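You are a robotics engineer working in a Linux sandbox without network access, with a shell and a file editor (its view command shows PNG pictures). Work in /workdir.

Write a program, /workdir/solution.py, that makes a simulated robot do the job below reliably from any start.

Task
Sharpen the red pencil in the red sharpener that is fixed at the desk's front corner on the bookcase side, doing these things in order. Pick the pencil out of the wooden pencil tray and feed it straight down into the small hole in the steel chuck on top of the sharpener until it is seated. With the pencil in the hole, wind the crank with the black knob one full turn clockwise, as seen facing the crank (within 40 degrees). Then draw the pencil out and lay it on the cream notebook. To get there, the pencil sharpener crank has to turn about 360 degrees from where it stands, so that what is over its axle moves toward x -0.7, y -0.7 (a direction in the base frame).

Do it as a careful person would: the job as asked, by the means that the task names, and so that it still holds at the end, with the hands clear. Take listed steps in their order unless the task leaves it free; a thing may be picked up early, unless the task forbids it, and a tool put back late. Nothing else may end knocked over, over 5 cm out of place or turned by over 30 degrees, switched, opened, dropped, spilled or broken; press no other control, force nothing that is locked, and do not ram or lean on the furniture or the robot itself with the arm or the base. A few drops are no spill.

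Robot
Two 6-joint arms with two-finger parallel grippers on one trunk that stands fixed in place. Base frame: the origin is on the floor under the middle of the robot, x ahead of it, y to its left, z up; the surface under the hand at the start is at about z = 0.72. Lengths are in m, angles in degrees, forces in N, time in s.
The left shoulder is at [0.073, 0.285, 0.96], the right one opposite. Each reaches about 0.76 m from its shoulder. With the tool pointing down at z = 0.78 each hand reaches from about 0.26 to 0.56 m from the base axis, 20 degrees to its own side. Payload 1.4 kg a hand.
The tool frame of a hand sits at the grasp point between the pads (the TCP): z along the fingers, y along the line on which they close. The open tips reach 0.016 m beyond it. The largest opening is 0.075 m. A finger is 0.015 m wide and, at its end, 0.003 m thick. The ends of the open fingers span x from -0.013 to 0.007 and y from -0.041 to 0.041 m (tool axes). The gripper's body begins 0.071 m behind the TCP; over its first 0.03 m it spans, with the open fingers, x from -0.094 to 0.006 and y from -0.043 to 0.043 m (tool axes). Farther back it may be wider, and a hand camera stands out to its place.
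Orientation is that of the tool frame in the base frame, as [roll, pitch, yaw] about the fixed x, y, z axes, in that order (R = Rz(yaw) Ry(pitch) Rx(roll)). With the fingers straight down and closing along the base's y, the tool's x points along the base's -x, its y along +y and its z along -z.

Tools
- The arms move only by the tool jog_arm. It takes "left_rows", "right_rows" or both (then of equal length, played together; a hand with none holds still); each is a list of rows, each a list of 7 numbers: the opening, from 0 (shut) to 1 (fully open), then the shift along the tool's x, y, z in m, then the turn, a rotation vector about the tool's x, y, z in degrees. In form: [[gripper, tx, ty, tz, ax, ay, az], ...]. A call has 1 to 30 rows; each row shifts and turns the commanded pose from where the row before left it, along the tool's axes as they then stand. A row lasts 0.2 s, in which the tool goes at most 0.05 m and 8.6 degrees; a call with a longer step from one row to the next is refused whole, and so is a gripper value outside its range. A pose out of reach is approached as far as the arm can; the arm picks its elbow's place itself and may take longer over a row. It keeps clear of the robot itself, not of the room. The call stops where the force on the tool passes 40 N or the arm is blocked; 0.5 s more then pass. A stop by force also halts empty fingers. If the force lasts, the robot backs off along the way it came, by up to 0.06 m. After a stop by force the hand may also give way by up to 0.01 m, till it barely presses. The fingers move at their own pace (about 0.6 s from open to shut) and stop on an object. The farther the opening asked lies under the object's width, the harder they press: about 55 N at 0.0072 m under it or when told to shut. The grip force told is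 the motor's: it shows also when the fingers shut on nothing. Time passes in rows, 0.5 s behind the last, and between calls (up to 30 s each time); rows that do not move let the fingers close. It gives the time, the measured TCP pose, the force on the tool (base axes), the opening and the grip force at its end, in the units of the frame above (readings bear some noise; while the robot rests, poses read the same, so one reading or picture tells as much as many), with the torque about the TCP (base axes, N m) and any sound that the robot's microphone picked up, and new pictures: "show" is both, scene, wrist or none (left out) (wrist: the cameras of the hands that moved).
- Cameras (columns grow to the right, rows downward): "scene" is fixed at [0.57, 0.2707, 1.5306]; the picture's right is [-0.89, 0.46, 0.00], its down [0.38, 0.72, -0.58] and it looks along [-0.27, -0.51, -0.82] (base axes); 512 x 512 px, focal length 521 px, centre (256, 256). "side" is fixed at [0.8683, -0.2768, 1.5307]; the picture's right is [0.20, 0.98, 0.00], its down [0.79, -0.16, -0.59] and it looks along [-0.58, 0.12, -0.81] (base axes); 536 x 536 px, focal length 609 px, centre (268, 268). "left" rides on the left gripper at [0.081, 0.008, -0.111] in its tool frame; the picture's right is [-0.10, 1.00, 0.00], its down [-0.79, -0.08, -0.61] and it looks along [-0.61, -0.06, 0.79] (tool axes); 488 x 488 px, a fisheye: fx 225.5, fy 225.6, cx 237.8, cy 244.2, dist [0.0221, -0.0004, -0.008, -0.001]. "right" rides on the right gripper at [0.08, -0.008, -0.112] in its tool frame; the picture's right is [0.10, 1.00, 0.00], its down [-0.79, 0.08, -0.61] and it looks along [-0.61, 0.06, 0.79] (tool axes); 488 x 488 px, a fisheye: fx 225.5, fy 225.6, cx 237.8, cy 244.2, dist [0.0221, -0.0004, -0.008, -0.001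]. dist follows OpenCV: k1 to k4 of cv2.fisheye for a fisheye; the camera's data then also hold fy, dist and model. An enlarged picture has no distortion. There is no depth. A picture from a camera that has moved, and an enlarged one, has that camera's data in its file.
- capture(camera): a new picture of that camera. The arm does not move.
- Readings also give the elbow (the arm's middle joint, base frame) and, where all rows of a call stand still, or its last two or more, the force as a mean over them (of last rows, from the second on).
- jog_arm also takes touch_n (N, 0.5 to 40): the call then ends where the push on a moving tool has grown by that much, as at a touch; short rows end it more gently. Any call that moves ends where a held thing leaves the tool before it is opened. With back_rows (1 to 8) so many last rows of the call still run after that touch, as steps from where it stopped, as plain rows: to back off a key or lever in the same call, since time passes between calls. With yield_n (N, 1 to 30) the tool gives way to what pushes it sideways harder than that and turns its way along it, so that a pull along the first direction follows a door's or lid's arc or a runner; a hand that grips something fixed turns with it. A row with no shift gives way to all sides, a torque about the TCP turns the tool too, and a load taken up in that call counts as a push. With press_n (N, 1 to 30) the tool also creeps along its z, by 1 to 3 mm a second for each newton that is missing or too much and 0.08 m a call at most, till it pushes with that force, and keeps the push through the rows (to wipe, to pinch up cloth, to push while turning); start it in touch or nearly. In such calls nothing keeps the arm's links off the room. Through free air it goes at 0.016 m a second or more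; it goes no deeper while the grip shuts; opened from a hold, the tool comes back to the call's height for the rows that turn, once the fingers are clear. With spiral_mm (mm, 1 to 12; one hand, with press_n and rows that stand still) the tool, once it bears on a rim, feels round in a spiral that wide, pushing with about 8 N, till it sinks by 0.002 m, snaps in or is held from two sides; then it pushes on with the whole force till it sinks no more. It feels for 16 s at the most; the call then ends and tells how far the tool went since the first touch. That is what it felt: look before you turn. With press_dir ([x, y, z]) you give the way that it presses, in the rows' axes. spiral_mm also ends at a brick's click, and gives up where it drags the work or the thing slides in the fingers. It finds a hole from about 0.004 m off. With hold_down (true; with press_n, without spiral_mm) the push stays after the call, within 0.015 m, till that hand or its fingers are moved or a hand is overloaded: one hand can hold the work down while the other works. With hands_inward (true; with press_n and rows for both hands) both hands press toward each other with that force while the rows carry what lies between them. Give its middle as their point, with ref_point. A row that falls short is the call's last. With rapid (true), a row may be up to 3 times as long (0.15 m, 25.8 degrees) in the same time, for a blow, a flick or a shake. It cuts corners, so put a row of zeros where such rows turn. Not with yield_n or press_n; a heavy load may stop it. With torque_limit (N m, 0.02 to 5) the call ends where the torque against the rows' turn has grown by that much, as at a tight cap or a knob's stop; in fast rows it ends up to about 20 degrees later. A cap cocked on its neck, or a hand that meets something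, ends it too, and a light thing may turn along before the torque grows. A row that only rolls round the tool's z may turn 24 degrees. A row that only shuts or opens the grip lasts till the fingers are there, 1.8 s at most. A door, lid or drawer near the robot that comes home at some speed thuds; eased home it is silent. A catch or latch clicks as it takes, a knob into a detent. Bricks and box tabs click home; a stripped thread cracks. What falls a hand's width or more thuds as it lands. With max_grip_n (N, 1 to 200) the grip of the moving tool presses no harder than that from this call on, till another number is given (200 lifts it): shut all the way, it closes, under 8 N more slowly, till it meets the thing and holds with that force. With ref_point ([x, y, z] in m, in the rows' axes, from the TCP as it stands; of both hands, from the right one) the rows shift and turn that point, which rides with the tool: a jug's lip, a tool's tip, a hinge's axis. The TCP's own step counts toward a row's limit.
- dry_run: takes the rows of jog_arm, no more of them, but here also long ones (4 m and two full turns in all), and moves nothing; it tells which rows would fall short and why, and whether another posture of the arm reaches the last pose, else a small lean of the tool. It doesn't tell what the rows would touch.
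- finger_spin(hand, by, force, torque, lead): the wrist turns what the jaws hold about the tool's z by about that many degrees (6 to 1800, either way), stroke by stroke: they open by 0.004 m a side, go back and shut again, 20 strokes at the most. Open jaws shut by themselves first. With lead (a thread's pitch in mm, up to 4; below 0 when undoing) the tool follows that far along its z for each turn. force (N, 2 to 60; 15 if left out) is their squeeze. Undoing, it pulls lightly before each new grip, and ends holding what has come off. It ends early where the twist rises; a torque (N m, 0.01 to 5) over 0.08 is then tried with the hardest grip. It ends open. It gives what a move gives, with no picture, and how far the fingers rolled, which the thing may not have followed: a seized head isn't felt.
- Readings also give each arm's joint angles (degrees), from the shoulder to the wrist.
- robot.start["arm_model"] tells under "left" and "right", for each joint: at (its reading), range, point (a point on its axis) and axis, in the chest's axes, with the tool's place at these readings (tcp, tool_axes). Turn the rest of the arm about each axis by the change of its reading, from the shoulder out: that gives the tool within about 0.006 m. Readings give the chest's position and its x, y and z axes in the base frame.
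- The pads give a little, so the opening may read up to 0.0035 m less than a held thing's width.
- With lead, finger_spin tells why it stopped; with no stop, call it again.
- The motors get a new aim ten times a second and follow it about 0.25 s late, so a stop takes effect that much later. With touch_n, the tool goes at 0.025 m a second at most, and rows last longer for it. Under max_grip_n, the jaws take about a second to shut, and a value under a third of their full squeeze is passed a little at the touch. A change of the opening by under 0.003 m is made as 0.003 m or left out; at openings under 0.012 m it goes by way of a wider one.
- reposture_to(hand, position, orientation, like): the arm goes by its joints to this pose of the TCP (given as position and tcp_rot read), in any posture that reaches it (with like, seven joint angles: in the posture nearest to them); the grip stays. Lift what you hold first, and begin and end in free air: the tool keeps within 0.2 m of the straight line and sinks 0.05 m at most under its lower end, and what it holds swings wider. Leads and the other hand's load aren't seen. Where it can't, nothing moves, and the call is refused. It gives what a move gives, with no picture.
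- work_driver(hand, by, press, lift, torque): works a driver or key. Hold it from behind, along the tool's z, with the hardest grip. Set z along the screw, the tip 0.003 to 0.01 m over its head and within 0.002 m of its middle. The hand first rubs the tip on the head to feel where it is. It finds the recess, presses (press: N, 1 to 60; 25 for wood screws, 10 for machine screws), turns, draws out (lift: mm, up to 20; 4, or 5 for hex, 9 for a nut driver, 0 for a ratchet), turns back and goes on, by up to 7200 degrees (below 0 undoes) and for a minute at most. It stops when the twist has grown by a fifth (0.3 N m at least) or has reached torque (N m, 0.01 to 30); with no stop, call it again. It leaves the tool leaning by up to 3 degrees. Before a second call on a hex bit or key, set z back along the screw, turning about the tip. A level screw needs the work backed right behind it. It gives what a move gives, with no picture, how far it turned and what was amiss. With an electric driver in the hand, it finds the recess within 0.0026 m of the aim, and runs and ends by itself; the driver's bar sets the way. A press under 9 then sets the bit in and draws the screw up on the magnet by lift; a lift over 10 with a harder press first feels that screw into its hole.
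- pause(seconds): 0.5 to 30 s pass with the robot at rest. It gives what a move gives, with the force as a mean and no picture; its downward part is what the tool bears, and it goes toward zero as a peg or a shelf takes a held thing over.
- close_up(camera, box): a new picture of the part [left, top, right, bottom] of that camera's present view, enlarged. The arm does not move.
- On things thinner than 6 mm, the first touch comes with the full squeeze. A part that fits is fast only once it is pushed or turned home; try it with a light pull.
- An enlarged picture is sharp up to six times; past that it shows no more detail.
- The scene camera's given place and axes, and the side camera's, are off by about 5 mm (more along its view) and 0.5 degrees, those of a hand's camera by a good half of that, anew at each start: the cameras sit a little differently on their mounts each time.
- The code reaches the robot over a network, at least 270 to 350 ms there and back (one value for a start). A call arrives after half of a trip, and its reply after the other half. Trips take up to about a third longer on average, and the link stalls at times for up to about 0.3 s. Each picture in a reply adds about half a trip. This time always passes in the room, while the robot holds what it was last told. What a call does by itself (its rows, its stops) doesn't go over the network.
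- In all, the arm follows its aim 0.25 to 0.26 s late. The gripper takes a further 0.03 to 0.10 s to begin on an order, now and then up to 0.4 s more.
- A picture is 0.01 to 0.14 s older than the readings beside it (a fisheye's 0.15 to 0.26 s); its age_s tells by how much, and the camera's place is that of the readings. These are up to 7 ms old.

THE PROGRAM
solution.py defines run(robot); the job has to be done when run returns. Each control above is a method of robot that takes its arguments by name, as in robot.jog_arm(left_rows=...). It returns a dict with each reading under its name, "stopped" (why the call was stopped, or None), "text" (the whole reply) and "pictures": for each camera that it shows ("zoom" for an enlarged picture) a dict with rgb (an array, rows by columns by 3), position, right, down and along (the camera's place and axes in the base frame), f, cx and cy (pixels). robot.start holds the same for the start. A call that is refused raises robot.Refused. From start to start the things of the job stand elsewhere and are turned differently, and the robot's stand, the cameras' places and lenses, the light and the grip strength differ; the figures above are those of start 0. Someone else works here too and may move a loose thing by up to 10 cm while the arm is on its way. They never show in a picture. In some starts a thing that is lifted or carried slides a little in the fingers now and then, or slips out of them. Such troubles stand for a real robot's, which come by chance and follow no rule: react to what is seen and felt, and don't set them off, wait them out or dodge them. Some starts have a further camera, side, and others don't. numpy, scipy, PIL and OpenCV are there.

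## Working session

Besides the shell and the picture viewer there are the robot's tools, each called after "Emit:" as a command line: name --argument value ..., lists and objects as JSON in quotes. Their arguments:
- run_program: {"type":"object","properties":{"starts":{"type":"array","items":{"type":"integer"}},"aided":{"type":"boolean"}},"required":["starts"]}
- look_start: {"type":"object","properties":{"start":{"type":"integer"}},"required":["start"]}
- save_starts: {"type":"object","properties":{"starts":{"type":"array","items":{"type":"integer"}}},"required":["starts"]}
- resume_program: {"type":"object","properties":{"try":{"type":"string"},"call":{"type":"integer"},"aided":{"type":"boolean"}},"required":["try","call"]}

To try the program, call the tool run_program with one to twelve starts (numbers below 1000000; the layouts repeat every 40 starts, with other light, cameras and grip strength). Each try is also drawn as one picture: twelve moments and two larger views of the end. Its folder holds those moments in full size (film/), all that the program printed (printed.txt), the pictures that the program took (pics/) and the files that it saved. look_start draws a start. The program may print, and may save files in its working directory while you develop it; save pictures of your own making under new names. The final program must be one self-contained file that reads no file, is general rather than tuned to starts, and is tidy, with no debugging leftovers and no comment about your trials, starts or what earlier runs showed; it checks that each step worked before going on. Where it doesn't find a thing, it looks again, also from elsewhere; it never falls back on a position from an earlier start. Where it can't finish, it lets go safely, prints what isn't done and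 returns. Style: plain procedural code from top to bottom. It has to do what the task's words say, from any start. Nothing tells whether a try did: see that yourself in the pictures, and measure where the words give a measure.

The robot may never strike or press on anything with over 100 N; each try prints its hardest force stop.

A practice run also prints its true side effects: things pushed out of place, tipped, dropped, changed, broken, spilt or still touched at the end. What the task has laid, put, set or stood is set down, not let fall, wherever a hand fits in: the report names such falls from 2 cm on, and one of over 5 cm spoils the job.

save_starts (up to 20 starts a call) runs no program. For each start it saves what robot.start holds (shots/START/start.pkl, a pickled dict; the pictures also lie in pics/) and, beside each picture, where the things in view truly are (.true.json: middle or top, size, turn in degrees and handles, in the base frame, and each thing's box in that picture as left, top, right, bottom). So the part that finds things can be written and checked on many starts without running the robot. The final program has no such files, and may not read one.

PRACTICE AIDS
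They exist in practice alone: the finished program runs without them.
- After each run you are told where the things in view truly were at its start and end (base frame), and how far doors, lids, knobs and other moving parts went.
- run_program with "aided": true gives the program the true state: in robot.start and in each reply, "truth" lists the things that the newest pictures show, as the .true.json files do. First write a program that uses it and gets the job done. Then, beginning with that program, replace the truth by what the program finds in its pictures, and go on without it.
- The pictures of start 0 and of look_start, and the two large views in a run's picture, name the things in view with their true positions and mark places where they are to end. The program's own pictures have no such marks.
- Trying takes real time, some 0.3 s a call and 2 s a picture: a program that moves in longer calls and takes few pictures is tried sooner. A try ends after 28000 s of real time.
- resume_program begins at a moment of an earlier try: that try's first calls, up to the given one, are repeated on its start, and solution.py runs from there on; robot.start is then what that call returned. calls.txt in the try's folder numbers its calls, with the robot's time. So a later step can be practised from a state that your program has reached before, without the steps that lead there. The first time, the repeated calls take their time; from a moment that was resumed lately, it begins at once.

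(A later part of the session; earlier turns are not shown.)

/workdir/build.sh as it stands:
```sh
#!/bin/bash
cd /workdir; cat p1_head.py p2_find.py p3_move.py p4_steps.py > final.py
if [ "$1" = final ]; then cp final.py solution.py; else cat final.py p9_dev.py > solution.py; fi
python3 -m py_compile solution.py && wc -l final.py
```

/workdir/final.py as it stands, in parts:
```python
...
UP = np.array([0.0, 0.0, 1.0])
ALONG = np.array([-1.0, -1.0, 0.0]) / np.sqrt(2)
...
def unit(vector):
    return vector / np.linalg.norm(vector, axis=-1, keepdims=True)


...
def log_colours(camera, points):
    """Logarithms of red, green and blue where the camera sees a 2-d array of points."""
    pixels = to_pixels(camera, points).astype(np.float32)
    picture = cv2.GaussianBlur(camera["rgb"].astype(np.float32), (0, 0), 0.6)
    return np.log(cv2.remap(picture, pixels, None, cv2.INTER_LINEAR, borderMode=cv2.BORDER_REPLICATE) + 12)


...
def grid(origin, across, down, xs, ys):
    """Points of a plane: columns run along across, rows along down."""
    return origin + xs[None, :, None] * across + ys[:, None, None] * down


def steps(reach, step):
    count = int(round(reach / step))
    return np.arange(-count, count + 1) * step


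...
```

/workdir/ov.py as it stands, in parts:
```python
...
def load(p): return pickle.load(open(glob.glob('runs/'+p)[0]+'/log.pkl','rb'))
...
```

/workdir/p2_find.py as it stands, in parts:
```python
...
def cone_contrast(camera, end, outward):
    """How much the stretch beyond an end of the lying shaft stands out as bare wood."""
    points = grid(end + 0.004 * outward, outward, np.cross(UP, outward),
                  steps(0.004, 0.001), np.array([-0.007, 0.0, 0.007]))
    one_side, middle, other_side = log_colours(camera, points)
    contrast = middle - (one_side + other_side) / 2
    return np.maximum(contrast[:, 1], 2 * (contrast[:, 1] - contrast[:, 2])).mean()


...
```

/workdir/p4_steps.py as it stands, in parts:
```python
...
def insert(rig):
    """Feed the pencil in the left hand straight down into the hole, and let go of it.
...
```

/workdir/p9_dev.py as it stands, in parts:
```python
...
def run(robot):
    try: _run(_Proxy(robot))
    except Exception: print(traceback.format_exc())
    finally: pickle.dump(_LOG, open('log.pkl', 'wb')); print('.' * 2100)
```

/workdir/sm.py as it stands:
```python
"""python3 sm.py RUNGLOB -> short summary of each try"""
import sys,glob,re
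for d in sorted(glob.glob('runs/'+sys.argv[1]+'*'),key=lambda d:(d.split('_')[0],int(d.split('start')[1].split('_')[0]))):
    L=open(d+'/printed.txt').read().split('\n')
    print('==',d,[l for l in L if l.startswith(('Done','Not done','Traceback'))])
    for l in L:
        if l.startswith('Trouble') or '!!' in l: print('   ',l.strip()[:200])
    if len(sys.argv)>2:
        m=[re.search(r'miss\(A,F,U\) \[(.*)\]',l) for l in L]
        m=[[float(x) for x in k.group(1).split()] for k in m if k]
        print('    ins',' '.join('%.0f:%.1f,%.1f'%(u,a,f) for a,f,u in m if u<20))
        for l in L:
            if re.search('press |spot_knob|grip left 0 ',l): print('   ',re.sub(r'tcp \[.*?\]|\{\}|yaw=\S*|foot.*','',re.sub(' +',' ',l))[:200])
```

View /workdir/v/a.png

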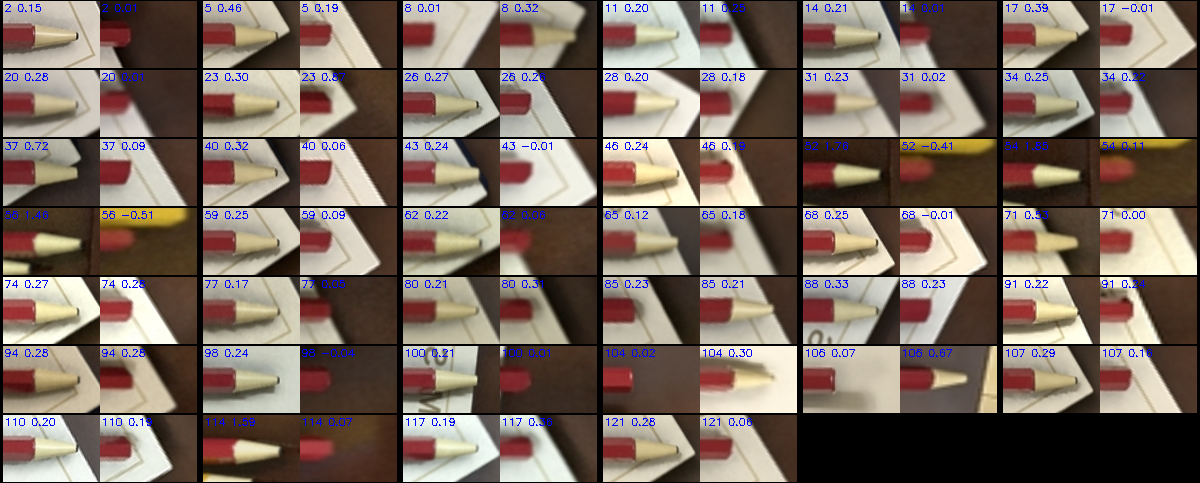

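```bash
cd /workdir && cat > t16.py <<'EOF'
import pickle,numpy as np,itertools
from final import *
data=pickle.load(open('v/ends.pkl','rb'))
def met(cam,end,outward,w,side,x0,half,agg):
    points = grid(end + x0 * outward, outward, np.cross(UP, outward), steps(half, 0.001), np.array([-side, 0.0, side]))
    c = log_colours(cam, points)
    contrast = c[1] - c[[0, 2]]
    return agg(np.maximum(contrast[..., 1], w * (contrast[..., 1] - contrast[..., 2])).min(axis=0))
def lab(k,d,t,cam,ends):
    if cam['name']=='right' and t>=50: return k not in (8,85,104,106)
    if t<50: return (ends[0]-ends[1])@ALONG>0
rows=[]
for w,side,x0,half,agg in itertools.product((2,3,4),(0.005,0.007),(0.005,0.006,0.007),(0.003,0.004),(np.mean,np.median)):
    m=[]
    for k,(d,t,cam,ends) in enumerate(data):
        l=lab(k,d,t,cam,ends)
        if l is None: continue
        dr=unit(ends[0]-ends[1]); a,b=met(cam,ends[0],dr,w,side,x0,half,agg),met(cam,ends[1],-dr,w,side,x0,half,agg)
        m.append(((a-b)*(1 if l else -1)/(w/2),k))
    m.sort(); rows.append((m[0][0]+m[1][0]+m[2][0],(w,side,x0,half,agg.__name__),[(round(float(a),2),k) for a,k in m[:5]]))
for r in sorted(rows,reverse=True)[:8]: print(r[1:])
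EOF
python3 t16.py
```

```text
((3, 0.005, 0.005, 0.004, 'median'), [(0.09, 23), (0.15, 28), (0.16, 11), (0.16, 38), (0.17, 65)])
((3, 0.005, 0.006, 0.004, 'median'), [(0.08, 23), (0.15, 38), (0.16, 11), (0.17, 65), (0.19, 28)])
((2, 0.005, 0.007, 0.004, 'median'), [(0.04, 23), (0.16, 65), (0.17, 11), (0.2, 80), (0.2, 38)])
((4, 0.005, 0.005, 0.004, 'median'), [(0.1, 23), (0.12, 38), (0.15, 28), (0.16, 11), (0.17, 65)])
((4, 0.005, 0.006, 0.004, 'median'), [(0.1, 23), (0.11, 38), (0.16, 11), (0.17, 65), (0.19, 117)])
((2, 0.005, 0.006, 0.004, 'median'), [(0.04, 23), (0.16, 11), (0.17, 65), (0.19, 28), (0.2, 80)])
((3, 0.005, 0.007, 0.004, 'median'), [(0.07, 23), (0.14, 38), (0.16, 65), (0.17, 11), (0.19, 117)])
((4, 0.005, 0.007, 0.004, 'median'), [(0.1, 38), (0.1, 23), (0.16, 65), (0.17, 117), (0.17, 11)])
```

```bash
cd /workdir && python3 - <<'EOF'
def sub(path, a, b, n=1):
    s=open(path).read(); assert s.count(a)==n, (path, a, s.count(a)); open(path,'w').write(s.replace(a,b))
sub('p2_find.py', '''    points = grid(end + 0.004 * outward, outward, np.cross(UP, outward),
                  steps(0.004, 0.001), np.array([-0.007, 0.0, 0.007]))
    one_side, middle, other_side = log_colours(camera, points)
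    contrast = middle - (one_side + other_side) / 2
    return np.maximum(contrast[:, 1], 2 * (contrast[:, 1] - contrast[:, 2])).mean()
''', '''    points = grid(end + 0.005 * outward, outward, np.cross(UP, outward),
                  steps(0.004, 0.001), np.array([-0.005, 0.0, 0.005]))
    colours = log_colours(camera, points)
    contrasts = colours[1] - colours[[0, 2]]
    lighter, yellower = contrasts[..., 1], contrasts[..., 1] - contrasts[..., 2]
    return np.median(np.maximum(lighter, 3 * yellower).min(axis=0))
''')
sub('p9_dev.py', "print('.' * 2100)", "print(' ' * 2100 + '.')")
EOF
./build.sh && sed 's/= PLAN/= {1:"meet", 3:"book", 6:"skewA-35", 7:"skewB15", 8:"skewC15", 9:"aside"}/' x_fault.py >> solution.py && python3 -m py_compile solution.py
```

```text
1035 final.py
```

Emit:
run_program --starts '[1,3,6,7,8,9]' --aided true

```text
start 1: the program ran to its end; ended at 331 s after 268 calls; force stops 0; side effects: pencil was dropped, not set down; pencil was let fall 17 cm into its place; picture: runs/025_start1/film.png
truly, at the start (base frame, m): pencil middle [0.536, -0.305, 0.728], turned -135.0 degrees; sharpener hole top [0.481, 0.0, 0.802], turned -135.0 degrees; pencil sharpener crank middle [0.414, 0.031, 0.786], turned to 0.0 degrees (shut 0.0, open 360.0); stamp book middle [0.457, -0.192, 0.726], turned 143.0 degrees; coin purse middle [0.237, -0.336, 0.733]; shavings drawer middle [0.469, 0.012, 0.74], slid to 0.0 (shut 0.0, open 0.051); music box lid middle [0.192, -0.504, 0.796], turned to -0.0 degrees (shut 0.0, open 100.0); desk calendar middle [0.45, -0.49, 0.785], turned -135.0 degrees; music box crank middle [0.13, -0.463, 0.758], turned to 0.1 degrees (shut 0.0, open 360.0); pencil middle [0.522, -0.291, 0.728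], turned -135.0 degrees; pencil tray middle [0.535, -0.306, 0.726], turned 45.0 degrees; music box middle [0.194, -0.506, 0.755], turned -135.0 degrees; pencil middle [0.55, -0.319, 0.728], turned -135.0 degrees; letter drawer middle [0.401, -0.218, 0.624], slid to 0.0 (shut 0.0, open 0.296); guide book middle [0.689, -0.251, 0.815], turned -135.0 degrees; alarm clock hour button middle [0.084, -0.587, 0.782], slid to -0.0 (shut 0.0, open 0.002)
truly, at the end (base frame, m): pencil middle [0.459, -0.197, 0.736], turned -101.0 degrees; sharpener hole top [0.481, 0.0, 0.802], turned -135.0 degrees; pencil sharpener crank middle [0.414, 0.031, 0.784], turned to 364.3 degrees (shut 0.0, open 360.0); stamp book middle [0.456, -0.192, 0.726], turned 143.0 degrees; pencil middle [0.523, -0.291, 0.728], turned -135.0 degrees; pencil tray middle [0.536, -0.307, 0.726], turned 45.0 degrees; pencil middle [0.551, -0.32, 0.728], turned -135.0 degrees; guide book middle [0.689, -0.251, 0.815], turned -135.0 degrees; shavings drawer middle [0.469, 0.012, 0.74], slid to 0.0 (shut 0.0, open 0.051); guide book middle [0.711, -0.23, 0.815], turned -135.0 degrees; guide book middle [0.732, -0.209, 0.815], turned -135.0 degrees; letter drawer middle [0.401, -0.218, 0.624], slid to 0.0 (shut 0.0, open 0.296); coin purse middle [0.237, -0.336, 0.733]; desk calendar middle [0.45, -0.49, 0.785], turned -135.0 degrees; music box lid middle [0.192, -0.504, 0.796], turned to -0.0 degrees (shut 0.0, open 100.0)
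truly, parts that move: pencil sharpener crank turns from 0 (shut) to 360 (open) degrees: 0 at the start, 0 to 364.3 on the way, 364.3 at the end; shavings drawer slides from 0 (shut) to 51 (open) mm: 0 at the start, 0 to 0 on the way, 0 at the end; music box lid turns from 0 (shut) to 100 (open) degrees: -0 at the start, -0 to -0 on the way, -0 at the end; music box crank turns from 0 (shut) to 360 (open) degrees: 0.1 at the start, 0.1 to 0.1 on the way, 0.1 at the end; letter drawer slides from 0 (shut) to 296 (open) mm: 0 at the start, 0 to 0 on the way, 0 at the end; alarm clock hour button slides from 0 (shut) to 2 (open) mm: -0 at the start, -0 to -0 on the way, -0 at the end
7275] [-0.1908,-0.9816,0.]) score 0.96 | centre=[0.459, -0.197, 0.736] yaw=-101.0 tilt=90 foot_top_z=[0.732, 0.739]
 329.2  trace_shaft right [[0.4479,-0.2632,0.7275],[0.475,-0.1167,0.7275]] score 0.96 | centre=[0.459, -0.197, 0.736] yaw=-101.0 tilt=90 foot_top_z=[0.732, 0.739]
 329.2  cone_contrast 0.5126 
 329.2  cone_contrast -0.004958 
Done: the pencil is sharpened and lies on the notebook.
                                                                                                                                                                                                                                                                                                                                                                                                                                                                                                                                                                                                                                                                                                                                                                                                                                                                                                                                                                                                                                                                                                                                                                                                                                                                                                                                                               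                                                                                                                                                                                                                                                                                                                                                                                                                                                                                                                                                                                                                                                                                                                                                                                                                     .

start 3: the program ran to its end; ended at 360 s after 303 calls; force stops 0; side effects: none; picture: runs/025_start3/film.png
truly, at the start (base frame, m): pencil middle [0.647, -0.266, 0.728], turned -135.0 degrees; sharpener hole top [0.587, 0.035, 0.802], turned -135.0 degrees; pencil sharpener crank middle [0.52, 0.067, 0.786], turned to 0.0 degrees (shut 0.0, open 360.0); stamp book middle [0.537, -0.159, 0.726], turned -102.0 degrees; music box lid middle [0.298, -0.468, 0.796], turned to -0.0 degrees (shut 0.0, open 100.0); alarm clock hour button middle [0.19, -0.552, 0.782], slid to -0.0 (shut 0.0, open 0.002); alarm clock minute button middle [0.162, -0.57, 0.782], slid to -0.0 (shut 0.0, open 0.002); music box crank middle [0.237, -0.427, 0.758], turned to 0.1 degrees (shut 0.0, open 360.0); alarm switch middle [0.128, -0.592, 0.787], slid to 0.0 (shut 0.0, open 0.016); music box middle [0.3, -0.47, 0.755], turned -135.0 degrees; alarm clock middle [0.152, -0.576,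 0.75], turned -147.0 degrees; snake plant middle [0.29, -0.686, 0.97], turned 45.0 degrees; coin purse middle [0.343, -0.301, 0.733]; receipt drawer middle [0.196, -0.496, 0.626], slid to 0.0 (shut 0.0, open 0.296); desk calendar middle [0.561, -0.451, 0.785], turned -135.0 degrees; shavings drawer middle [0.575, 0.047, 0.74], slid to 0.0 (shut 0.0, open 0.051)
truly, at the end (base frame, m): pencil middle [0.534, -0.158, 0.736], turned -165.0 degrees; sharpener hole top [0.587, 0.035, 0.802], turned -135.0 degrees; pencil sharpener crank middle [0.52, 0.067, 0.783], turned to 366.2 degrees (shut 0.0, open 360.0); stamp book middle [0.536, -0.157, 0.726], turned -103.0 degrees; pencil middle [0.633, -0.252, 0.728], turned -135.0 degrees; pencil tray middle [0.646, -0.267, 0.726], turned 45.0 degrees; pencil middle [0.661, -0.28, 0.728], turned -135.0 degrees; coin purse middle [0.343, -0.301, 0.733]; letter drawer middle [0.508, -0.182, 0.624], slid to 0.0 (shut 0.0, open 0.296); shavings drawer middle [0.575, 0.047, 0.74], slid to 0.0 (shut 0.0, open 0.051); guide book middle [0.795, -0.216, 0.815], turned -135.0 degrees; desk calendar middle [0.561, -0.451, 0.785], turned -135.0 degrees; guide book middle [0.817, -0.195, 0.815], turned -135.0 degrees; guide book middle [0.838, -0.173, 0.815], turned -135.0 degrees; music box lid middle [0.298, -0.468, 0.796], turned to -0.0 degrees (shut 0.0, open 100.0); music box middle [0.3, -0.47, 0.755], turned -135.0 degrees
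truly, parts that move: pencil sharpener crank turns from 0 (shut) to 360 (open) degrees: 0 at the start, -0.2 to 366.2 on the way, 366.2 at the end; music box lid turns from 0 (shut) to 100 (open) degrees: -0 at the start, -0 to -0 on the way, -0 at the end; alarm clock hour button slides from 0 (shut) to 2 (open) mm: -0 at the start, -0 to -0 on the way, -0 at the end; alarm clock minute button slides from 0 (shut) to 2 (open) mm: -0 at the start, -0 to -0 on the way, -0 at the end; music box crank turns from 0 (shut) to 360 (open) degrees: 0.1 at the start, 0.1 to 0.1 on the way, 0.1 at the end; alarm switch slides from 0 (shut) to 16 (open) mm: 0 at the start, 0 to 0 on the way, 0 at the end; receipt drawer slides from 0 (shut) to 296 (open) mm: 0 at the start, 0 to 0 on the way, 0 at the end; shavings drawer slides from 0 (shut) to 51 (open) mm: 0 at the start, 0 to 0 on the way, 0 at the end
.7275] [-0.9659,-0.2588,0.]) score 0.90 | centre=[0.534, -0.158, 0.736] yaw=-165.0 tilt=90 foot_top_z=[0.732, 0.739]
 358.3  trace_shaft right [[0.4752,-0.1726,0.7275],[0.6197,-0.1341,0.7275]] score 0.90 | centre=[0.534, -0.158, 0.736] yaw=-165.0 tilt=90 foot_top_z=[0.732, 0.739]
 358.3  cone_contrast 0.4513 
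 358.3  cone_contrast 0.05961 
Done: the pencil is sharpened and lies on the notebook.
                                                                                                                                                                                                                                                                                                                                                                                                                                                                                                                                                                                                                                                                                                                                                                                                                                                                                                                                                                                                                                                                                                                                                                                                                                                                                                                                                                                                                                                                                                                                                                                                                                                                                                                                                                                                                                                                                                                                                                                                                                                                                                                                                                                    .

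start 6: the program ran to its end; ended at 120 s after 99 calls; force stops 0; side effects: none; picture: runs/025_start6/film.png
truly, at the start (base frame, m): pencil middle [0.573, -0.268, 0.728], turned -135.0 degrees; sharpener hole top [0.516, 0.035, 0.802], turned -135.0 degrees; pencil sharpener crank middle [0.449, 0.067, 0.786], turned to 0.0 degrees (shut 0.0, open 360.0); stamp book middle [0.482, -0.178, 0.726], turned 124.0 degrees; music box lid middle [0.228, -0.468, 0.796], turned to -0.0 degrees (shut 0.0, open 100.0); alarm clock hour button middle [0.119, -0.552, 0.782], slid to -0.0 (shut 0.0, open 0.002); music box crank middle [0.166, -0.427, 0.758], turned to 0.1 degrees (shut 0.0, open 360.0); music box middle [0.23, -0.47, 0.755], turned -135.0 degrees; alarm clock minute button middle [0.091, -0.57, 0.782], slid to -0.0 (shut 0.0, open 0.002); snake plant middle [0.219, -0.686, 0.97], turned 45.0 degrees; alarm switch middle [0.058, -0.592, 0.787], slid to 0.0 (shut 0.0, open 0.016); alarm clock middle [0.081, -0.576, 0.75], turned -147.0 degrees; shavings drawer middle [0.504, 0.047, 0.74], slid to 0.0 (shut 0.0, open 0.051); coin purse middle [0.272, -0.301, 0.733]; desk calendar middle [0.487, -0.453, 0.785], turned -135.0 degrees; receipt drawer middle [0.125, -0.496, 0.626], slid to 0.0 (shut 0.0, open 0.296)
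truly, at the end (base frame, m): pencil middle [0.388, -0.139, 0.724], turned -135.0 degrees; sharpener hole top [0.516, 0.035, 0.802], turned -135.0 degrees; pencil sharpener crank middle [0.449, 0.067, 0.786], turned to 0.0 degrees (shut 0.0, open 360.0); stamp book middle [0.482, -0.178, 0.726], turned 124.0 degrees; coin purse middle [0.272, -0.301, 0.733]; pencil middle [0.559, -0.254, 0.728], turned -135.0 degrees; shavings drawer middle [0.504, 0.047, 0.74], slid to 0.0 (shut 0.0, open 0.051); pencil tray middle [0.572, -0.27, 0.726], turned 45.0 degrees; letter drawer middle [0.437, -0.182, 0.624], slid to 0.0 (shut 0.0, open 0.296); pencil middle [0.588, -0.283, 0.728], turned -135.0 degrees; desk calendar middle [0.487, -0.453, 0.785], turned -135.0 degrees; music box lid middle [0.228, -0.468, 0.796], turned to -0.0 degrees (shut 0.0, open 100.0); music box crank middle [0.166, -0.427, 0.758], turned to 0.1 degrees (shut 0.0, open 360.0); guide book middle [0.725, -0.216, 0.815], turned -135.0 degrees; music box middle [0.23, -0.47, 0.755], turned -135.0 degrees; guide book middle [0.746, -0.195, 0.815], turned -135.0 degrees
truly, parts that move: pencil sharpener crank turns from 0 (shut) to 360 (open) degrees: 0 at the start, 0 to 0 on the way, 0 at the end; music box lid turns from 0 (shut) to 100 (open) degrees: -0 at the start, -0 to -0 on the way, -0 at the end; alarm clock hour button slides from 0 (shut) to 2 (open) mm: -0 at the start, -0 to -0 on the way, -0 at the end; music box crank turns from 0 (shut) to 360 (open) degrees: 0.1 at the start, 0.1 to 0.1 on the way, 0.1 at the end; alarm clock minute button slides from 0 (shut) to 2 (open) mm: -0 at the start, -0 to -0 on the way, -0 at the end; alarm switch slides from 0 (shut) to 16 (open) mm: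 0 at the start, 0 to 0 on the way, 0 at the end; shavings drawer slides from 0 (shut) to 51 (open) mm: 0 at the start, 0 to 0 on the way, 0 at the end; receipt drawer slides from 0 (shut) to 296 (open) mm: 0 at the start, 0 to 0 on the way, 0 at the end
1 is at the shoulder); short by 0.012 m and 0.0 degrees)
 119.4    !! None right hand out of reach, approached as far as the arm can: row 1 (row 1: joint 4 at its end (1 is at the shoulder); short by 0.012 m and 0.0 degrees)
Trouble with getting clear: the right hand does not get to its place.
Not done: feeding the pencil into the sharpener, winding the crank, laying the pencil on the notebook.
                                                                                                                                                                                                                                                                                                                                                                                                                                                                                                                                                                                                                                                                                                                                                                                                                                                                                                                                                                                                                                                                                                                                                                                                                                                                                                                                                                                                                                                                                                                                                                                                                                                                                                                                                                                                                   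                                                                                                                                                                                                                                                                                                                                                                 .

start 7: the program ran to its end; ended at 268 s after 227 calls; force stops 0; side effects: none; picture: runs/025_start7/film.png
truly, at the start (base frame, m): pencil middle [0.565, -0.276, 0.728], turned -135.0 degrees; sharpener hole top [0.516, 0.035, 0.802], turned -135.0 degrees; pencil sharpener crank middle [0.449, 0.067, 0.786], turned to 0.0 degrees (shut 0.0, open 360.0); stamp book middle [0.469, -0.158, 0.726], turned 59.0 degrees; coin purse middle [0.272, -0.301, 0.733]; music box lid middle [0.228, -0.468, 0.796], turned to -0.0 degrees (shut 0.0, open 100.0); desk calendar middle [0.479, -0.461, 0.785], turned -135.0 degrees; music box crank middle [0.166, -0.427, 0.758], turned to 0.1 degrees (shut 0.0, open 360.0); pencil middle [0.551, -0.262, 0.728], turned -135.0 degrees; music box middle [0.23, -0.47, 0.755], turned -135.0 degrees; shavings drawer middle [0.504, 0.047, 0.74], slid to 0.0 (shut 0.0, open 0.051); pencil tray middle [0.564, -0.277, 0.726], turned 45.0 degrees; pencil middle [0.579, -0.29, 0.728], turned -135.0 degrees; letter drawer middle [0.437, -0.182, 0.624], slid to 0.0 (shut 0.0, open 0.296); alarm clock hour button middle [0.119, -0.552, 0.782], slid to -0.0 (shut 0.0, open 0.002); guide book middle [0.725, -0.216, 0.815], turned -135.0 degrees
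truly, at the end (base frame, m): pencil middle [0.474, -0.154, 0.736], turned -178.0 degrees; sharpener hole top [0.516, 0.035, 0.802], turned -135.0 degrees; pencil sharpener crank middle [0.449, 0.067, 0.784], turned to 363.8 degrees (shut 0.0, open 360.0); stamp book middle [0.47, -0.154, 0.726], turned 60.0 degrees; pencil middle [0.552, -0.262, 0.728], turned -135.0 degrees; pencil tray middle [0.565, -0.278, 0.726], turned 45.0 degrees; pencil middle [0.58, -0.29, 0.728], turned -135.0 degrees; coin purse middle [0.272, -0.301, 0.733]; letter drawer middle [0.437, -0.182, 0.624], slid to 0.0 (shut 0.0, open 0.296); shavings drawer middle [0.504, 0.047, 0.74], slid to 0.0 (shut 0.0, open 0.051); guide book middle [0.725, -0.216, 0.815], turned -135.0 degrees; desk calendar middle [0.479, -0.461, 0.785], turned -135.0 degrees; guide book middle [0.746, -0.195, 0.815], turned -135.0 degrees; guide book middle [0.767, -0.173, 0.815], turned -135.0 degrees; music box lid middle [0.228, -0.468, 0.796], turned to -0.0 degrees (shut 0.0, open 100.0); music box middle [0.23, -0.47, 0.755], turned -135.0 degrees
truly, parts that move: pencil sharpener crank turns from 0 (shut) to 360 (open) degrees: 0 at the start, 0 to 363.8 on the way, 363.8 at the end; music box lid turns from 0 (shut) to 100 (open) degrees: -0 at the start, -0 to -0 on the way, -0 at the end; music box crank turns from 0 (shut) to 360 (open) degrees: 0.1 at the start, 0.1 to 0.1 on the way, 0.1 at the end; shavings drawer slides from 0 (shut) to 51 (open) mm: 0 at the start, 0 to 0 on the way, 0 at the end; letter drawer slides from 0 (shut) to 296 (open) mm: 0 at the start, 0 to 0 on the way, 0 at the end; alarm clock hour button slides from 0 (shut) to 2 (open) mm: -0 at the start, -0 to -0 on the way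, -0 at the end
7275] [-0.9986,-0.0523,0.]) score 0.90 | centre=[0.474, -0.154, 0.736] yaw=-178.0 tilt=90 foot_top_z=[0.732, 0.739]
 266.1  trace_shaft right [[0.415,-0.1504,0.7275],[0.5638,-0.1449,0.7275]] score 0.90 | centre=[0.474, -0.154, 0.736] yaw=-178.0 tilt=90 foot_top_z=[0.732, 0.739]
 266.1  cone_contrast 0.4526 
 266.1  cone_contrast 0.0001254 
Done: the pencil is sharpened and lies on the notebook.
                                                                                                                                                                                                                                                                                                                                                                                                                                                                                                                                                                                                                                                                                                                                                                                                                                                                                                                                                                                                                                                                                                                                                                                                                                                                                                                                                                                                                                                                                                                                                                                                                                                                                                                                                                                                                                                                                                                                                                                                                                                                  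                                                                                                                  .

start 8: the program ran to its end; ended at 270 s after 225 calls; force stops 0; side effects: none; picture: runs/025_start8/film.png
truly, at the start (base frame, m): pencil middle [0.524, -0.388, 0.728], turned -135.0 degrees; sharpener hole top [0.516, -0.035, 0.802], turned -135.0 degrees; pencil sharpener crank middle [0.449, -0.004, 0.786], turned to 0.0 degrees (shut 0.0, open 360.0); stamp book middle [0.449, -0.255, 0.726], turned -16.0 degrees; music box lid middle [0.228, -0.539, 0.796], turned to -0.0 degrees (shut 0.0, open 100.0); alarm clock hour button middle [0.119, -0.622, 0.782], slid to -0.0 (shut 0.0, open 0.002); music box crank middle [0.166, -0.498, 0.758], turned to 0.1 degrees (shut 0.0, open 360.0); music box middle [0.23, -0.541, 0.755], turned -135.0 degrees; alarm clock minute button middle [0.091, -0.64, 0.782], slid to -0.0 (shut 0.0, open 0.002); alarm switch middle [0.058, -0.662, 0.787], slid to 0.0 (shut 0.0, open 0.016); alarm clock middle [0.081, -0.647, 0.75], turned -147.0 degrees; snake plant middle [0.219, -0.757, 0.97], turned 45.0 degrees; coin purse middle [0.272, -0.371, 0.733]; desk calendar middle [0.438, -0.573, 0.785], turned -135.0 degrees; shavings drawer middle [0.504, -0.024, 0.74], slid to 0.0 (shut 0.0, open 0.051); receipt drawer middle [0.126, -0.567, 0.626], slid to 0.0 (shut 0.0, open 0.296)
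truly, at the end (base frame, m): pencil middle [0.454, -0.258, 0.736], turned -77.0 degrees; sharpener hole top [0.516, -0.035, 0.802], turned -135.0 degrees; pencil sharpener crank middle [0.449, -0.004, 0.783], turned to 366.9 degrees (shut 0.0, open 360.0); stamp book middle [0.449, -0.255, 0.726], turned -16.0 degrees; pencil middle [0.511, -0.374, 0.728], turned -135.0 degrees; pencil tray middle [0.524, -0.389, 0.726], turned 45.0 degrees; pencil middle [0.539, -0.402, 0.728], turned -135.0 degrees; guide book middle [0.725, -0.286, 0.815], turned -135.0 degrees; letter drawer middle [0.437, -0.253, 0.624], slid to 0.0 (shut 0.0, open 0.296); shavings drawer middle [0.504, -0.024, 0.74], slid to 0.0 (shut 0.0, open 0.051); coin purse middle [0.272, -0.371, 0.733]; guide book middle [0.746, -0.265, 0.815], turned -135.0 degrees; guide book middle [0.767, -0.244, 0.815], turned -135.0 degrees; desk calendar middle [0.438, -0.573, 0.785], turned -135.0 degrees; music box lid middle [0.228, -0.539, 0.796], turned to -0.0 degrees (shut 0.0, open 100.0); music box middle [0.23, -0.541, 0.755], turned -135.0 degrees
truly, parts that move: pencil sharpener crank turns from 0 (shut) to 360 (open) degrees: 0 at the start, 0 to 368.9 on the way, 366.9 at the end; music box lid turns from 0 (shut) to 100 (open) degrees: -0 at the start, -0 to -0 on the way, -0 at the end; alarm clock hour button slides from 0 (shut) to 2 (open) mm: -0 at the start, -0 to -0 on the way, -0 at the end; music box crank turns from 0 (shut) to 360 (open) degrees: 0.1 at the start, 0.1 to 0.1 on the way, 0.1 at the end; alarm clock minute button slides from 0 (shut) to 2 (open) mm: -0 at the start, -0 to -0 on the way, -0 at the end; alarm switch slides from 0 (shut) to 16 (open) mm: 0 at the start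, 0 to 0 on the way, 0 at the end; shavings drawer slides from 0 (shut) to 51 (open) mm: 0 at the start, 0 to 0 on the way, 0 at the end; receipt drawer slides from 0 (shut) to 296 (open) mm: 0 at the start, 0 to 0 on the way, 0 at the end
4,0.7275] [0.225,-0.9744,0.]) score 0.97 | centre=[0.454, -0.258, 0.736] yaw=-77.0 tilt=90 foot_top_z=[0.732, 0.739]
 268.2  trace_shaft right [[0.4704,-0.3239,0.7275],[0.4371,-0.1777,0.7275]] score 0.97 | centre=[0.454, -0.258, 0.736] yaw=-77.0 tilt=90 foot_top_z=[0.732, 0.739]
 268.2  cone_contrast 0.4248 
 268.2  cone_contrast -0.01192 
Done: the pencil is sharpened and lies on the notebook.
                                                                                                                                                                                                                                                                                                                                                                                                                                                                                                                                                                                                                                                                                                                                                                                                                                                                                                                                                                                                                                                                                                                                                                                                                                                                                                                                                                                                                                                                                                                                                                                                                                                                                                                                                                                                                                  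                                                                                                                                                                                                                                                                                                                                                  .

start 9: the program ran to its end; ended at 398 s after 321 calls; force stops 0; side effects: none; picture: runs/025_start9/film.png
truly, at the start (base frame, m): pencil middle [0.596, -0.316, 0.728], turned -135.0 degrees; sharpener hole top [0.552, 0.0, 0.802], turned -135.0 degrees; pencil sharpener crank middle [0.484, 0.032, 0.786], turned to 0.0 degrees (shut 0.0, open 360.0); stamp book middle [0.509, -0.177, 0.726], turned -97.0 degrees; coin purse middle [0.308, -0.336, 0.733]; music box lid middle [0.263, -0.503, 0.796], turned to -0.0 degrees (shut 0.0, open 100.0); music box crank middle [0.201, -0.462, 0.758], turned to 0.1 degrees (shut 0.0, open 360.0); music box middle [0.265, -0.506, 0.755], turned -135.0 degrees; shavings drawer middle [0.54, 0.012, 0.74], slid to 0.0 (shut 0.0, open 0.051); desk calendar middle [0.511, -0.501, 0.785], turned -135.0 degrees; pencil middle [0.582, -0.302, 0.728], turned -135.0 degrees; pencil tray middle [0.595, -0.317, 0.726], turned 45.0 degrees; pencil middle [0.611, -0.33, 0.728], turned -135.0 degrees; alarm clock hour button middle [0.154, -0.587, 0.782], slid to -0.0 (shut 0.0, open 0.002); letter drawer middle [0.472, -0.218, 0.624], slid to 0.0 (shut 0.0, open 0.296); alarm clock minute button middle [0.127, -0.605, 0.782], slid to -0.0 (shut 0.0, open 0.002)
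truly, at the end (base frame, m): pencil middle [0.519, -0.193, 0.736], turned 42.0 degrees; sharpener hole top [0.552, 0.0, 0.802], turned -135.0 degrees; pencil sharpener crank middle [0.489, 0.036, 0.769], turned to 403.4 degrees (shut 0.0, open 360.0); stamp book middle [0.521, -0.194, 0.726], turned -95.0 degrees; pencil middle [0.582, -0.302, 0.728], turned -135.0 degrees; pencil tray middle [0.595, -0.317, 0.726], turned 45.0 degrees; pencil middle [0.611, -0.33, 0.728], turned -135.0 degrees; guide book middle [0.76, -0.251, 0.815], turned -135.0 degrees; letter drawer middle [0.472, -0.218, 0.624], slid to 0.0 (shut 0.0, open 0.296); shavings drawer middle [0.54, 0.012, 0.74], slid to 0.0 (shut 0.0, open 0.051); coin purse middle [0.308, -0.336, 0.733]; guide book middle [0.781, -0.23, 0.815], turned -135.0 degrees; desk calendar middle [0.511, -0.501, 0.785], turned -135.0 degrees; guide book middle [0.803, -0.209, 0.815], turned -135.0 degrees; music box lid middle [0.263, -0.503, 0.796], turned to -0.0 degrees (shut 0.0, open 100.0); music box middle [0.265, -0.506, 0.755], turned -135.0 degrees
truly, parts that move: pencil sharpener crank turns from 0 (shut) to 360 (open) degrees: 0 at the start, 0 to 403.4 on the way, 403.4 at the end; music box lid turns from 0 (shut) to 100 (open) degrees: -0 at the start, -0 to -0 on the way, -0 at the end; music box crank turns from 0 (shut) to 360 (open) degrees: 0.1 at the start, 0.1 to 0.1 on the way, 0.1 at the end; shavings drawer slides from 0 (shut) to 51 (open) mm: 0 at the start, 0 to 0 on the way, 0 at the end; alarm clock hour button slides from 0 (shut) to 2 (open) mm: -0 at the start, -0 to -0 on the way, -0 at the end; letter drawer slides from 0 (shut) to 296 (open) mm: 0 at the start, 0 to 0 on the way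, 0 at the end; alarm clock minute button slides from 0 (shut) to 2 (open) mm: -0 at the start, -0 to -0 on the way, -0 at the end
0.1957,0.7275] [0.6561,-0.7547,0.]) score 0.94 | centre=[0.519, -0.193, 0.736] yaw=42.0 tilt=90 foot_top_z=[0.73, 0.741]
 396.9  trace_shaft right [[0.5752,-0.2488,0.7275],[0.4758,-0.1378,0.7275]] score 0.94 | centre=[0.519, -0.193, 0.736] yaw=42.0 tilt=90 foot_top_z=[0.73, 0.741]
 396.9  cone_contrast 0.0765 
 396.9  cone_contrast 0.3249 
Done: the pencil is sharpened and lies on the notebook.
                                                                                                                                                                                                                                                                                                                                                                                                                                                                                                                                                                                                                                                                                                                                                                                                                                                                                                                                                                                                                                                                                                                                                                                                                                                                                                                                                                                                                                                                                                                                                                                                                                                                                                                                                                                                                                                                                                                                               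                                                                                                                                                                                                                                     .
```

```bash
cd /workdir && python3 sm.py 025 | cut -c1-150 | uniq -c | head -n 40; awk '/> wind_crank/{f=1} /> draw_out/{exit} f' runs/025_start9/printed.txt | grep -v "look left" | cut -c1-200 | head -n 50
```

```text
      1 == runs/025_start1 ['Done: the pencil is sharpened and lies on the notebook.']
      1     41.5    !! FAULT let go right
      1     44.0    !! None heard: thud
      1     Trouble with feeding the pencil into the sharpener: the pencil left the right hand.
      1 == runs/025_start3 ['Done: the pencil is sharpened and lies on the notebook.']
      1     195.4      !! stopped in row 1 (left hand): the held thing left the tool; the commanded pose is now the measured one
      1     Trouble with winding the crank: stopped in row 1 (left hand): the held thing left the tool; the commanded pose is now the measured one.
      1     277.6  !! FAULT let go right
      1     280.4  !! None heard: thud
      1     Trouble with laying the pencil on the notebook: the pencil left the right hand.
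      1 == runs/025_start6 ['Not done: feeding the pencil into the sharpener, winding the crank, laying the pencil on the notebook.']
      1     45.3  !! FAULT skew -35
      1     47.4    !! None right hand out of reach, approached as far as the arm can: row 6 (row 6: joint 4 at its end (1 is at the shoulder); short by 0.019
      1     48.4    !! None right hand out of reach, approached as far as the arm can: row 1 (row 1: joint 4 at its end (1 is at the shoulder); short by 0.017
      1     49.5    !! None right hand out of reach, approached as far as the arm can: row 1 (row 1: joint 4 at its end (1 is at the shoulder); short by 0.016
      1     Trouble with feeding the pencil into the sharpener: the right hand does not get to its place.
      1     50.5    !! None right hand out of reach, approached as far as the arm can: row 1 (row 1: joint 4 at its end (1 is at the shoulder); short by 0.004
      1     54.6    !! None right hand out of reach, approached as far as the arm can: row 1 (row 1: joint 4 at its end (1 is at the shoulder); short by 0.015
      1     55.9    !! None right hand out of reach, approached as far as the arm can: row 1 (row 1: joint 4 at its end (1 is at the shoulder); short by 0.015
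      1     57.1    !! None right hand out of reach, approached as far as the arm can: row 1 (row 1: joint 4 at its end (1 is at the shoulder); short by 0.014
      1     58.2    !! None right hand out of reach, approached as far as the arm can: row 1 (row 1: joint 4 at its end (1 is at the shoulder); short by 0.013
      1     Trouble with feeding the pencil into the sharpener: the right hand does not get to its place.
      1     61.8    !! None right hand out of reach, approached as far as the arm can: row 1 (row 1: joint 4 at its end (1 is at the shoulder); short by 0.005
      2     Trouble with feeding the pencil into the sharpener: the right hand cannot look from there.
      1     96.0    !! None right hand out of reach, approached as far as the arm can: row 3 (row 3: joint 4 at its end (1 is at the shoulder); short by 0.008
      1     Trouble with feeding the pencil into the sharpener: the right hand cannot look from there.
      1     105.3    !! None right hand out of reach, approached as far as the arm can: row 1 (row 1: joint 4 at its end (1 is at the shoulder); short by 0.01
      1     106.4    !! None right hand out of reach, approached as far as the arm can: row 1 (row 1: joint 4 at its end (1 is at the shoulder); short by 0.01
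      1     Trouble with getting clear: the right hand does not get to its place.
      1     Trouble with feeding the pencil into the sharpener: the right hand cannot look from there.
      1     111.8    !! None right hand out of reach, approached as far as the arm can: row 1 (row 1: joint 4 at its end (1 is at the shoulder); short by 0.01
      1     112.8    !! None right hand out of reach, approached as far as the arm can: row 1 (row 1: joint 4 at its end (1 is at the shoulder); short by 0.01
      1     Trouble with getting clear: the right hand does not get to its place.
      1     Trouble with feeding the pencil into the sharpener: the right hand cannot look from there.
      1     118.3    !! None right hand out of reach, approached as far as the arm can: row 1 (row 1: joint 4 at its end (1 is at the shoulder); short by 0.01
      1     119.4    !! None right hand out of reach, approached as far as the arm can: row 1 (row 1: joint 4 at its end (1 is at the shoulder); short by 0.01
      1     Trouble with getting clear: the right hand does not get to its place.
      1 == runs/025_start7 ['Done: the pencil is sharpened and lies on the notebook.']
      1     66.6  !! FAULT skew 15
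      1 == runs/025_start8 ['Done: the pencil is sharpened and lies on the notebook.']
 222.0  > wind_crank
 224.6    move left [0.4799,0.1072,0.856] err [ 1.8 -2.7 10.1] 1.3deg n 1 F [0.7, -2.0, 1.8] w 0.0745 q [ 19  21 134 -38  69 -14] 
 224.6    find_knob left [0.477,0.0054,0.777] score 0.97 | centre=[0.486, 0.033, 0.776] now=24.2 handles=[[0.471, 0.035, 0.772]]
 227.1    move left [0.4304,0.0577,0.856] err [-1.2  1.6 -7.3] 1.0deg n 1 F [4.1, -1.4, -2.7] w 0.0745 q [ 30  20 140 -42  79 -10] 
 227.1    find_knob left [0.482,0.0104,0.782] score 0.97 | centre=[0.486, 0.033, 0.776] now=24.2 handles=[[0.471, 0.035, 0.772]]
 227.1    spot_knob (28.31 [0.4684,0.0258,0.7861]) 24.2
 227.1    > stroke
 231.9      move left [0.4264,0.0649,0.8115] err [ 2.4 -1.1  4.5] 1.0deg n 1 F [0.1, -1.3, 2.6] w 0.0485 q [ 19  42 143 -74  68  78] 
 234.8      move left [0.4649,0.0265,0.7862] err [-0.3 -0.6 -0.9] 0.4deg n 2 F [-1.7, 0.8, 2.1] w 0.0485 q [ 23  52 130 -69  72  80] 
 237.7      !! stopped in row 1 (left hand): the held thing left the tool; the commanded pose is now the measured one 
Trouble with winding the crank: stopped in row 1 (left hand): the held thing left the tool; the commanded pose is now the measured one.
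 237.7  > get_clear
 238.9    grip left 0.5926666666666667 0.0442 0.1 [-0.7, 1.4, 0.5]
 240.4    move left [0.436,0.0528,0.7987] err [ 0.6 -2.6 -2.7] 0.4deg n 3 F [1.7, -2.7, -6.5] w 0.0442 q [ 21  47 139 -72  69  80] 
 244.0    move left [0.4065,0.1353,0.962] err [-2.3  1.6 -0.5] 0.5deg n 1 F [0.4, 0.5, -3.3] w 0.0442 q [ 17 -12 141 -11  67 -15] 
 244.0  > wind_crank
 245.8    move left [0.4799,0.1072,0.856] err [-0.2  2.3  7.4] 0.6deg n 1 F [-4.8, 1.8, 2.0] w 0.075 q [ 18  21 134 -36  68 -15] 
 245.8    find_knob left [0.4763,0.0047,0.778] score 0.97 | centre=[0.486, 0.033, 0.776] now=23.8 handles=[[0.471, 0.035, 0.772]]
 248.4    move left [0.4304,0.0577,0.856] err [ 3.9 -1.  -5.5] 0.5deg n 1 F [2.3, -0.2, -3.3] w 0.075 q [ 30  20 139 -41  80 -10] 
 248.4    find_knob left [0.482,0.0104,0.782] score 0.97 | centre=[0.486, 0.033, 0.776] now=23.8 handles=[[0.471, 0.035, 0.772]]
 248.4    spot_knob (28.71 [0.4672,0.0269,0.7871]) 23.8
 248.4    > stroke
 254.2      move left [0.4253,0.0661,0.8125] err [-1.4  1.1 -1. ] 0.3deg n 2 F [-1.4, -0.7, 2.8] w 0.049 q [ 19  43 144 -74  68  79] 
 257.2      move left [0.4637,0.0276,0.7872] err [-0.2 -0.7 -0.9] 0.3deg n 2 F [-0.4, 1.4, 0.3] w 0.049 q [ 23  51 130 -68  72  80] 
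 259.6      grip left 0 0.027 11.1 [-0.2, 0.4, 1.1]
 289.3      grip left 0.8 0.0605 0.0 [-1.3, 1.1, 1.8]
 291.1      move left [0.4709,0.1119,0.8466] err [ 0.3 -0.8 -8. ] 1.1deg n 27 F [1.0, -2.1, -3.7] w 0.0605 q [  23   34  146  -66   72 -101] 
 294.5    move left [0.4799,0.1072,0.856] err [-3.1  0.2  0.2] 0.8deg n 1 F [-1.5, -0.5, 0.3] w 0.075 q [ 19  22 134 -38  69 -15] 
 294.5    find_knob left [0.5301,0.0584,0.813] score 0.97 | centre=[0.518, 0.066, 0.796] now=204.2 handles=[[0.516, 0.081, 0.8]]
 297.1    move left [0.4304,0.0577,0.856] err [2.7 1.2 2.7] 0.2deg n 1 F [2.7, -1.4, -0.6] w 0.075 q [ 30  18 139 -40  79 -10] 
 297.1    find_knob left [0.5343,0.0627,0.814] score 0.97 | centre=[0.518, 0.066, 0.796] now=204.2 handles=[[0.516, 0.081, 0.8]]
 297.1    spot_knob (-156 [0.5188,0.071,0.8162]) 204.2
 297.1    > stroke
 302.9      move left [0.4768,0.1101,0.8416] err [0.3 0.7 2. ] 0.3deg n 2 F [-2.6, -0.5, 3.6] w 0.049 q [  9  37 136 -58  59  74] 
 305.9      move left [0.5152,0.0717,0.8163] err [ 0.3  0.4 -1.5] 0.3deg n 2 F [-4.5, 0.8, 3.5] w 0.049 q [ 14  47 123 -56  63  76] 
 308.1      grip left 0 0.033 10.5 [-2.0, 0.9, 0.9]
 339.9      grip left 0.8 0.0605 0.5 [0.9, 0.2, 3.6]
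 341.7      move left [0.4394,0.0744,0.808] err [-0.4  6.  -8.9] 2.4deg n 27 F [0.6, -1.8, -3.8] w 0.0605 q [ 32  46 148 -81  80 -98] 
 345.1    move left [0.4799,0.1072,0.856] err [-0.8  1.8  0.4] 0.5deg n 1 F [-3.6, 0.0, -1.7] w 0.075 q [ 18  22 134 -38  68 -15] 
 345.1    find_knob left [0.4834,0.0118,0.767] score 0.97 | centre=[0.489, 0.036, 0.769] now=403.4 handles=[[0.476, 0.04, 0.762]]
 347.7    move left [0.4304,0.0577,0.856] err [ 1.4 -1.5  2. ] 0.2deg n 1 F [6.7, -2.7, -3.0] w 0.075 q [ 30  18 139 -40  80 -10] 
 347.7    find_knob left [0.4876,0.016,0.769] score 0.97 | centre=[0.489, 0.036, 0.769] now=403.4 handles=[[0.476, 0.04, 0.762]]
 347.7    spot_knob (44.98 [0.4768,0.0268,0.7738]) 403.4
 350.6  move left [0.4065,0.1353,0.962] err [-2.1 -1.8 -2.6] 0.5deg n 1 F [1.1, -1.8, -2.8] w 0.075 q [ 18 -11 141 -12  68 -14] 
 351.7  move right [0.4998,-0.0895,0.993] err [-0.4 -0.1 -1.8] 0.3deg n 1 F [2.5, 0.9, 0.0] w 0.075 q [ 19  28  72  49  64 -28] 
 351.7  look right E [-0.5 -5.2  2.9]
 351.7  find_red_bar right ([0.5491,-0.0067,0.885] [0.0309,-0.0163,-0.9994]) score 0.98 | centre=[0.548, -0.006, 0.88] yaw=165.0 tilt=7 foot_top_z=[0.802, 0.959]
 351.7  trace_shaft right [[0.5501,-0.0073,0.8393],[0.5476,-0.0059,0.9523]] score 0.98 | centre=[0.548, -0.006, 0.88] yaw=165.0 tilt=7 foot_top_z=[0.802, 0.959]
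 351.7  pencil_stands True 
```

```bash
cd /workdir && awk '/> insert/{f=1} /> wind_crank/{exit} f' runs/025_start9/printed.txt | grep -v "look \|move right.*n 1 \|find_red\|trace_sh\|find_hole\|cross_s\|miss(A" | cut -c1-210 | head -n 40; python3 - <<'EOF'
import os; os.chdir('/workdir')
import sys; sys.path.insert(0,'.')
import ov
last=None
for name,t,a,r,T in ov.load('025_start9'):
    v=(T.get('pencil sharpener crank',{}).get('now'),T.get('stamp book',{}).get('centre'))
    if v!=last: print(t,v); last=v
EOF
```

```text
 170.5  > insert
 174.1    move left [0.5438,0.001,1.019] err [  0.9  -3.4 -11.1] 1.3deg n 1 F [0.7, -1.5, -0.8] w 0.005 q [29 25 89  4 77 -9] 
 179.9    move left [0.5485,-0.0071,1.004] err [-0.5  0.   0.1] 0.3deg n 3 F [-0.5, 0.8, 0.3] w 0.005 q [30 26 90  1 78 -9] 
 179.9    aim_pencil None held ([0.554,-0.0168,0.8657] [-0.0097,-0.0109,-0.9999]) in tool ([0.1153,-0.002,0.0775] [0.8714,-0.0098,0.4904]) | centre=[0.546, 0.009, 0.947] yaw=168.0 tilt=1 foot_top_z=[0.868, 1.02
 183.5    aim_pencil None held ([0.5589,-0.0228,0.877] [0.0002,-0.0003,-1.]) in tool ([0.117,-0.0012,0.0754] [0.8689,-0.0074,0.4949]) | centre=[0.553, 0.0, 0.958] yaw=168.0 tilt=0 foot_top_z=[0.88, 1.037]
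 187.0    aim_pencil None held ([0.5585,-0.0253,0.8651] [0.0012,0.0002,-1.]) in tool ([0.1161,-0.0017,0.0772] [0.8686,-0.0084,0.4954]) | centre=[0.551, 0.0, 0.946] yaw=166.0 tilt=0 foot_top_z=[0.868, 1.025]
 191.6    aim_pencil None held ([0.5598,-0.0234,0.8558] [0.0017,0.0044,-1.]) in tool ([0.1155,0.0002,0.0778] [0.8696,-0.0012,0.4937]) | centre=[0.55, 0.0, 0.937] yaw=166.0 tilt=0 foot_top_z=[0.859, 1.016]
 194.1    aim_pencil None held ([0.561,-0.0238,0.8551] [0.0065,0.0008,-1.]) in tool ([0.1157,0.0003,0.0777] [0.8705,-0.0008,0.4922]) | centre=[0.551, -0.001, 0.937] yaw=166.0 tilt=0 foot_top_z=[0.858, 1.015]
 196.7    aim_pencil None held ([0.5614,-0.0238,0.8515] [0.0052,0.001,-1.]) in tool ([0.1152,0.0004,0.0787] [0.8705,-0.0012,0.4922]) | centre=[0.55, 0.0, 0.933] yaw=166.0 tilt=0 foot_top_z=[0.854, 1.011]
 199.3    aim_pencil None held ([0.5615,-0.0228,0.8476] [0.0033,0.0012,-1.]) in tool ([0.115,0.0006,0.0789] [0.8685,-0.0013,0.4957]) | centre=[0.551, 0.0, 0.929] yaw=166.0 tilt=0 foot_top_z=[0.851, 1.008]
 201.8    aim_pencil None held ([0.5627,-0.0243,0.8451] [0.0034,-0.0006,-1.]) in tool ([0.1152,0.,0.0795] [0.8702,-0.0028,0.4927]) | centre=[0.551, 0.0, 0.926] yaw=166.0 tilt=0 foot_top_z=[0.848, 1.005]
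 216.3    press left (5 3) {} tcp [0.5542,-0.0179,0.937] tip [0.5624,-0.0262,0.925] F [-2.0, 0.9, 4.7] held ([0.5657,-0.0281,0.7978] [0.0186,-0.0114,-0.9998]) | centre=[0.553, -0.001, 0.881] yaw=165.0 tilt=1 fo
 217.5    grip left 0.5 0.0375 0.1 [0.0, 0.4, 2.0]
 220.9    move left [0.4907,0.0457,0.9301] err [-0.2  1.1 -0.8] 0.3deg n 3 F [1.7, -2.3, -4.3] w 0.0375 q [ 27  16 121 -22  75 -11] 
 222.0  pencil_stands True 
0.0 (0.0, [0.509, -0.177, 0.726])
109.9 (24.2, [0.522, -0.193, 0.726])
245.8 (23.8, [0.522, -0.193, 0.726])
294.5 (204.2, [0.522, -0.193, 0.726])
345.1 (403.4, [0.522, -0.193, 0.726])
396.9 (403.4, [0.521, -0.194, 0.726])
```

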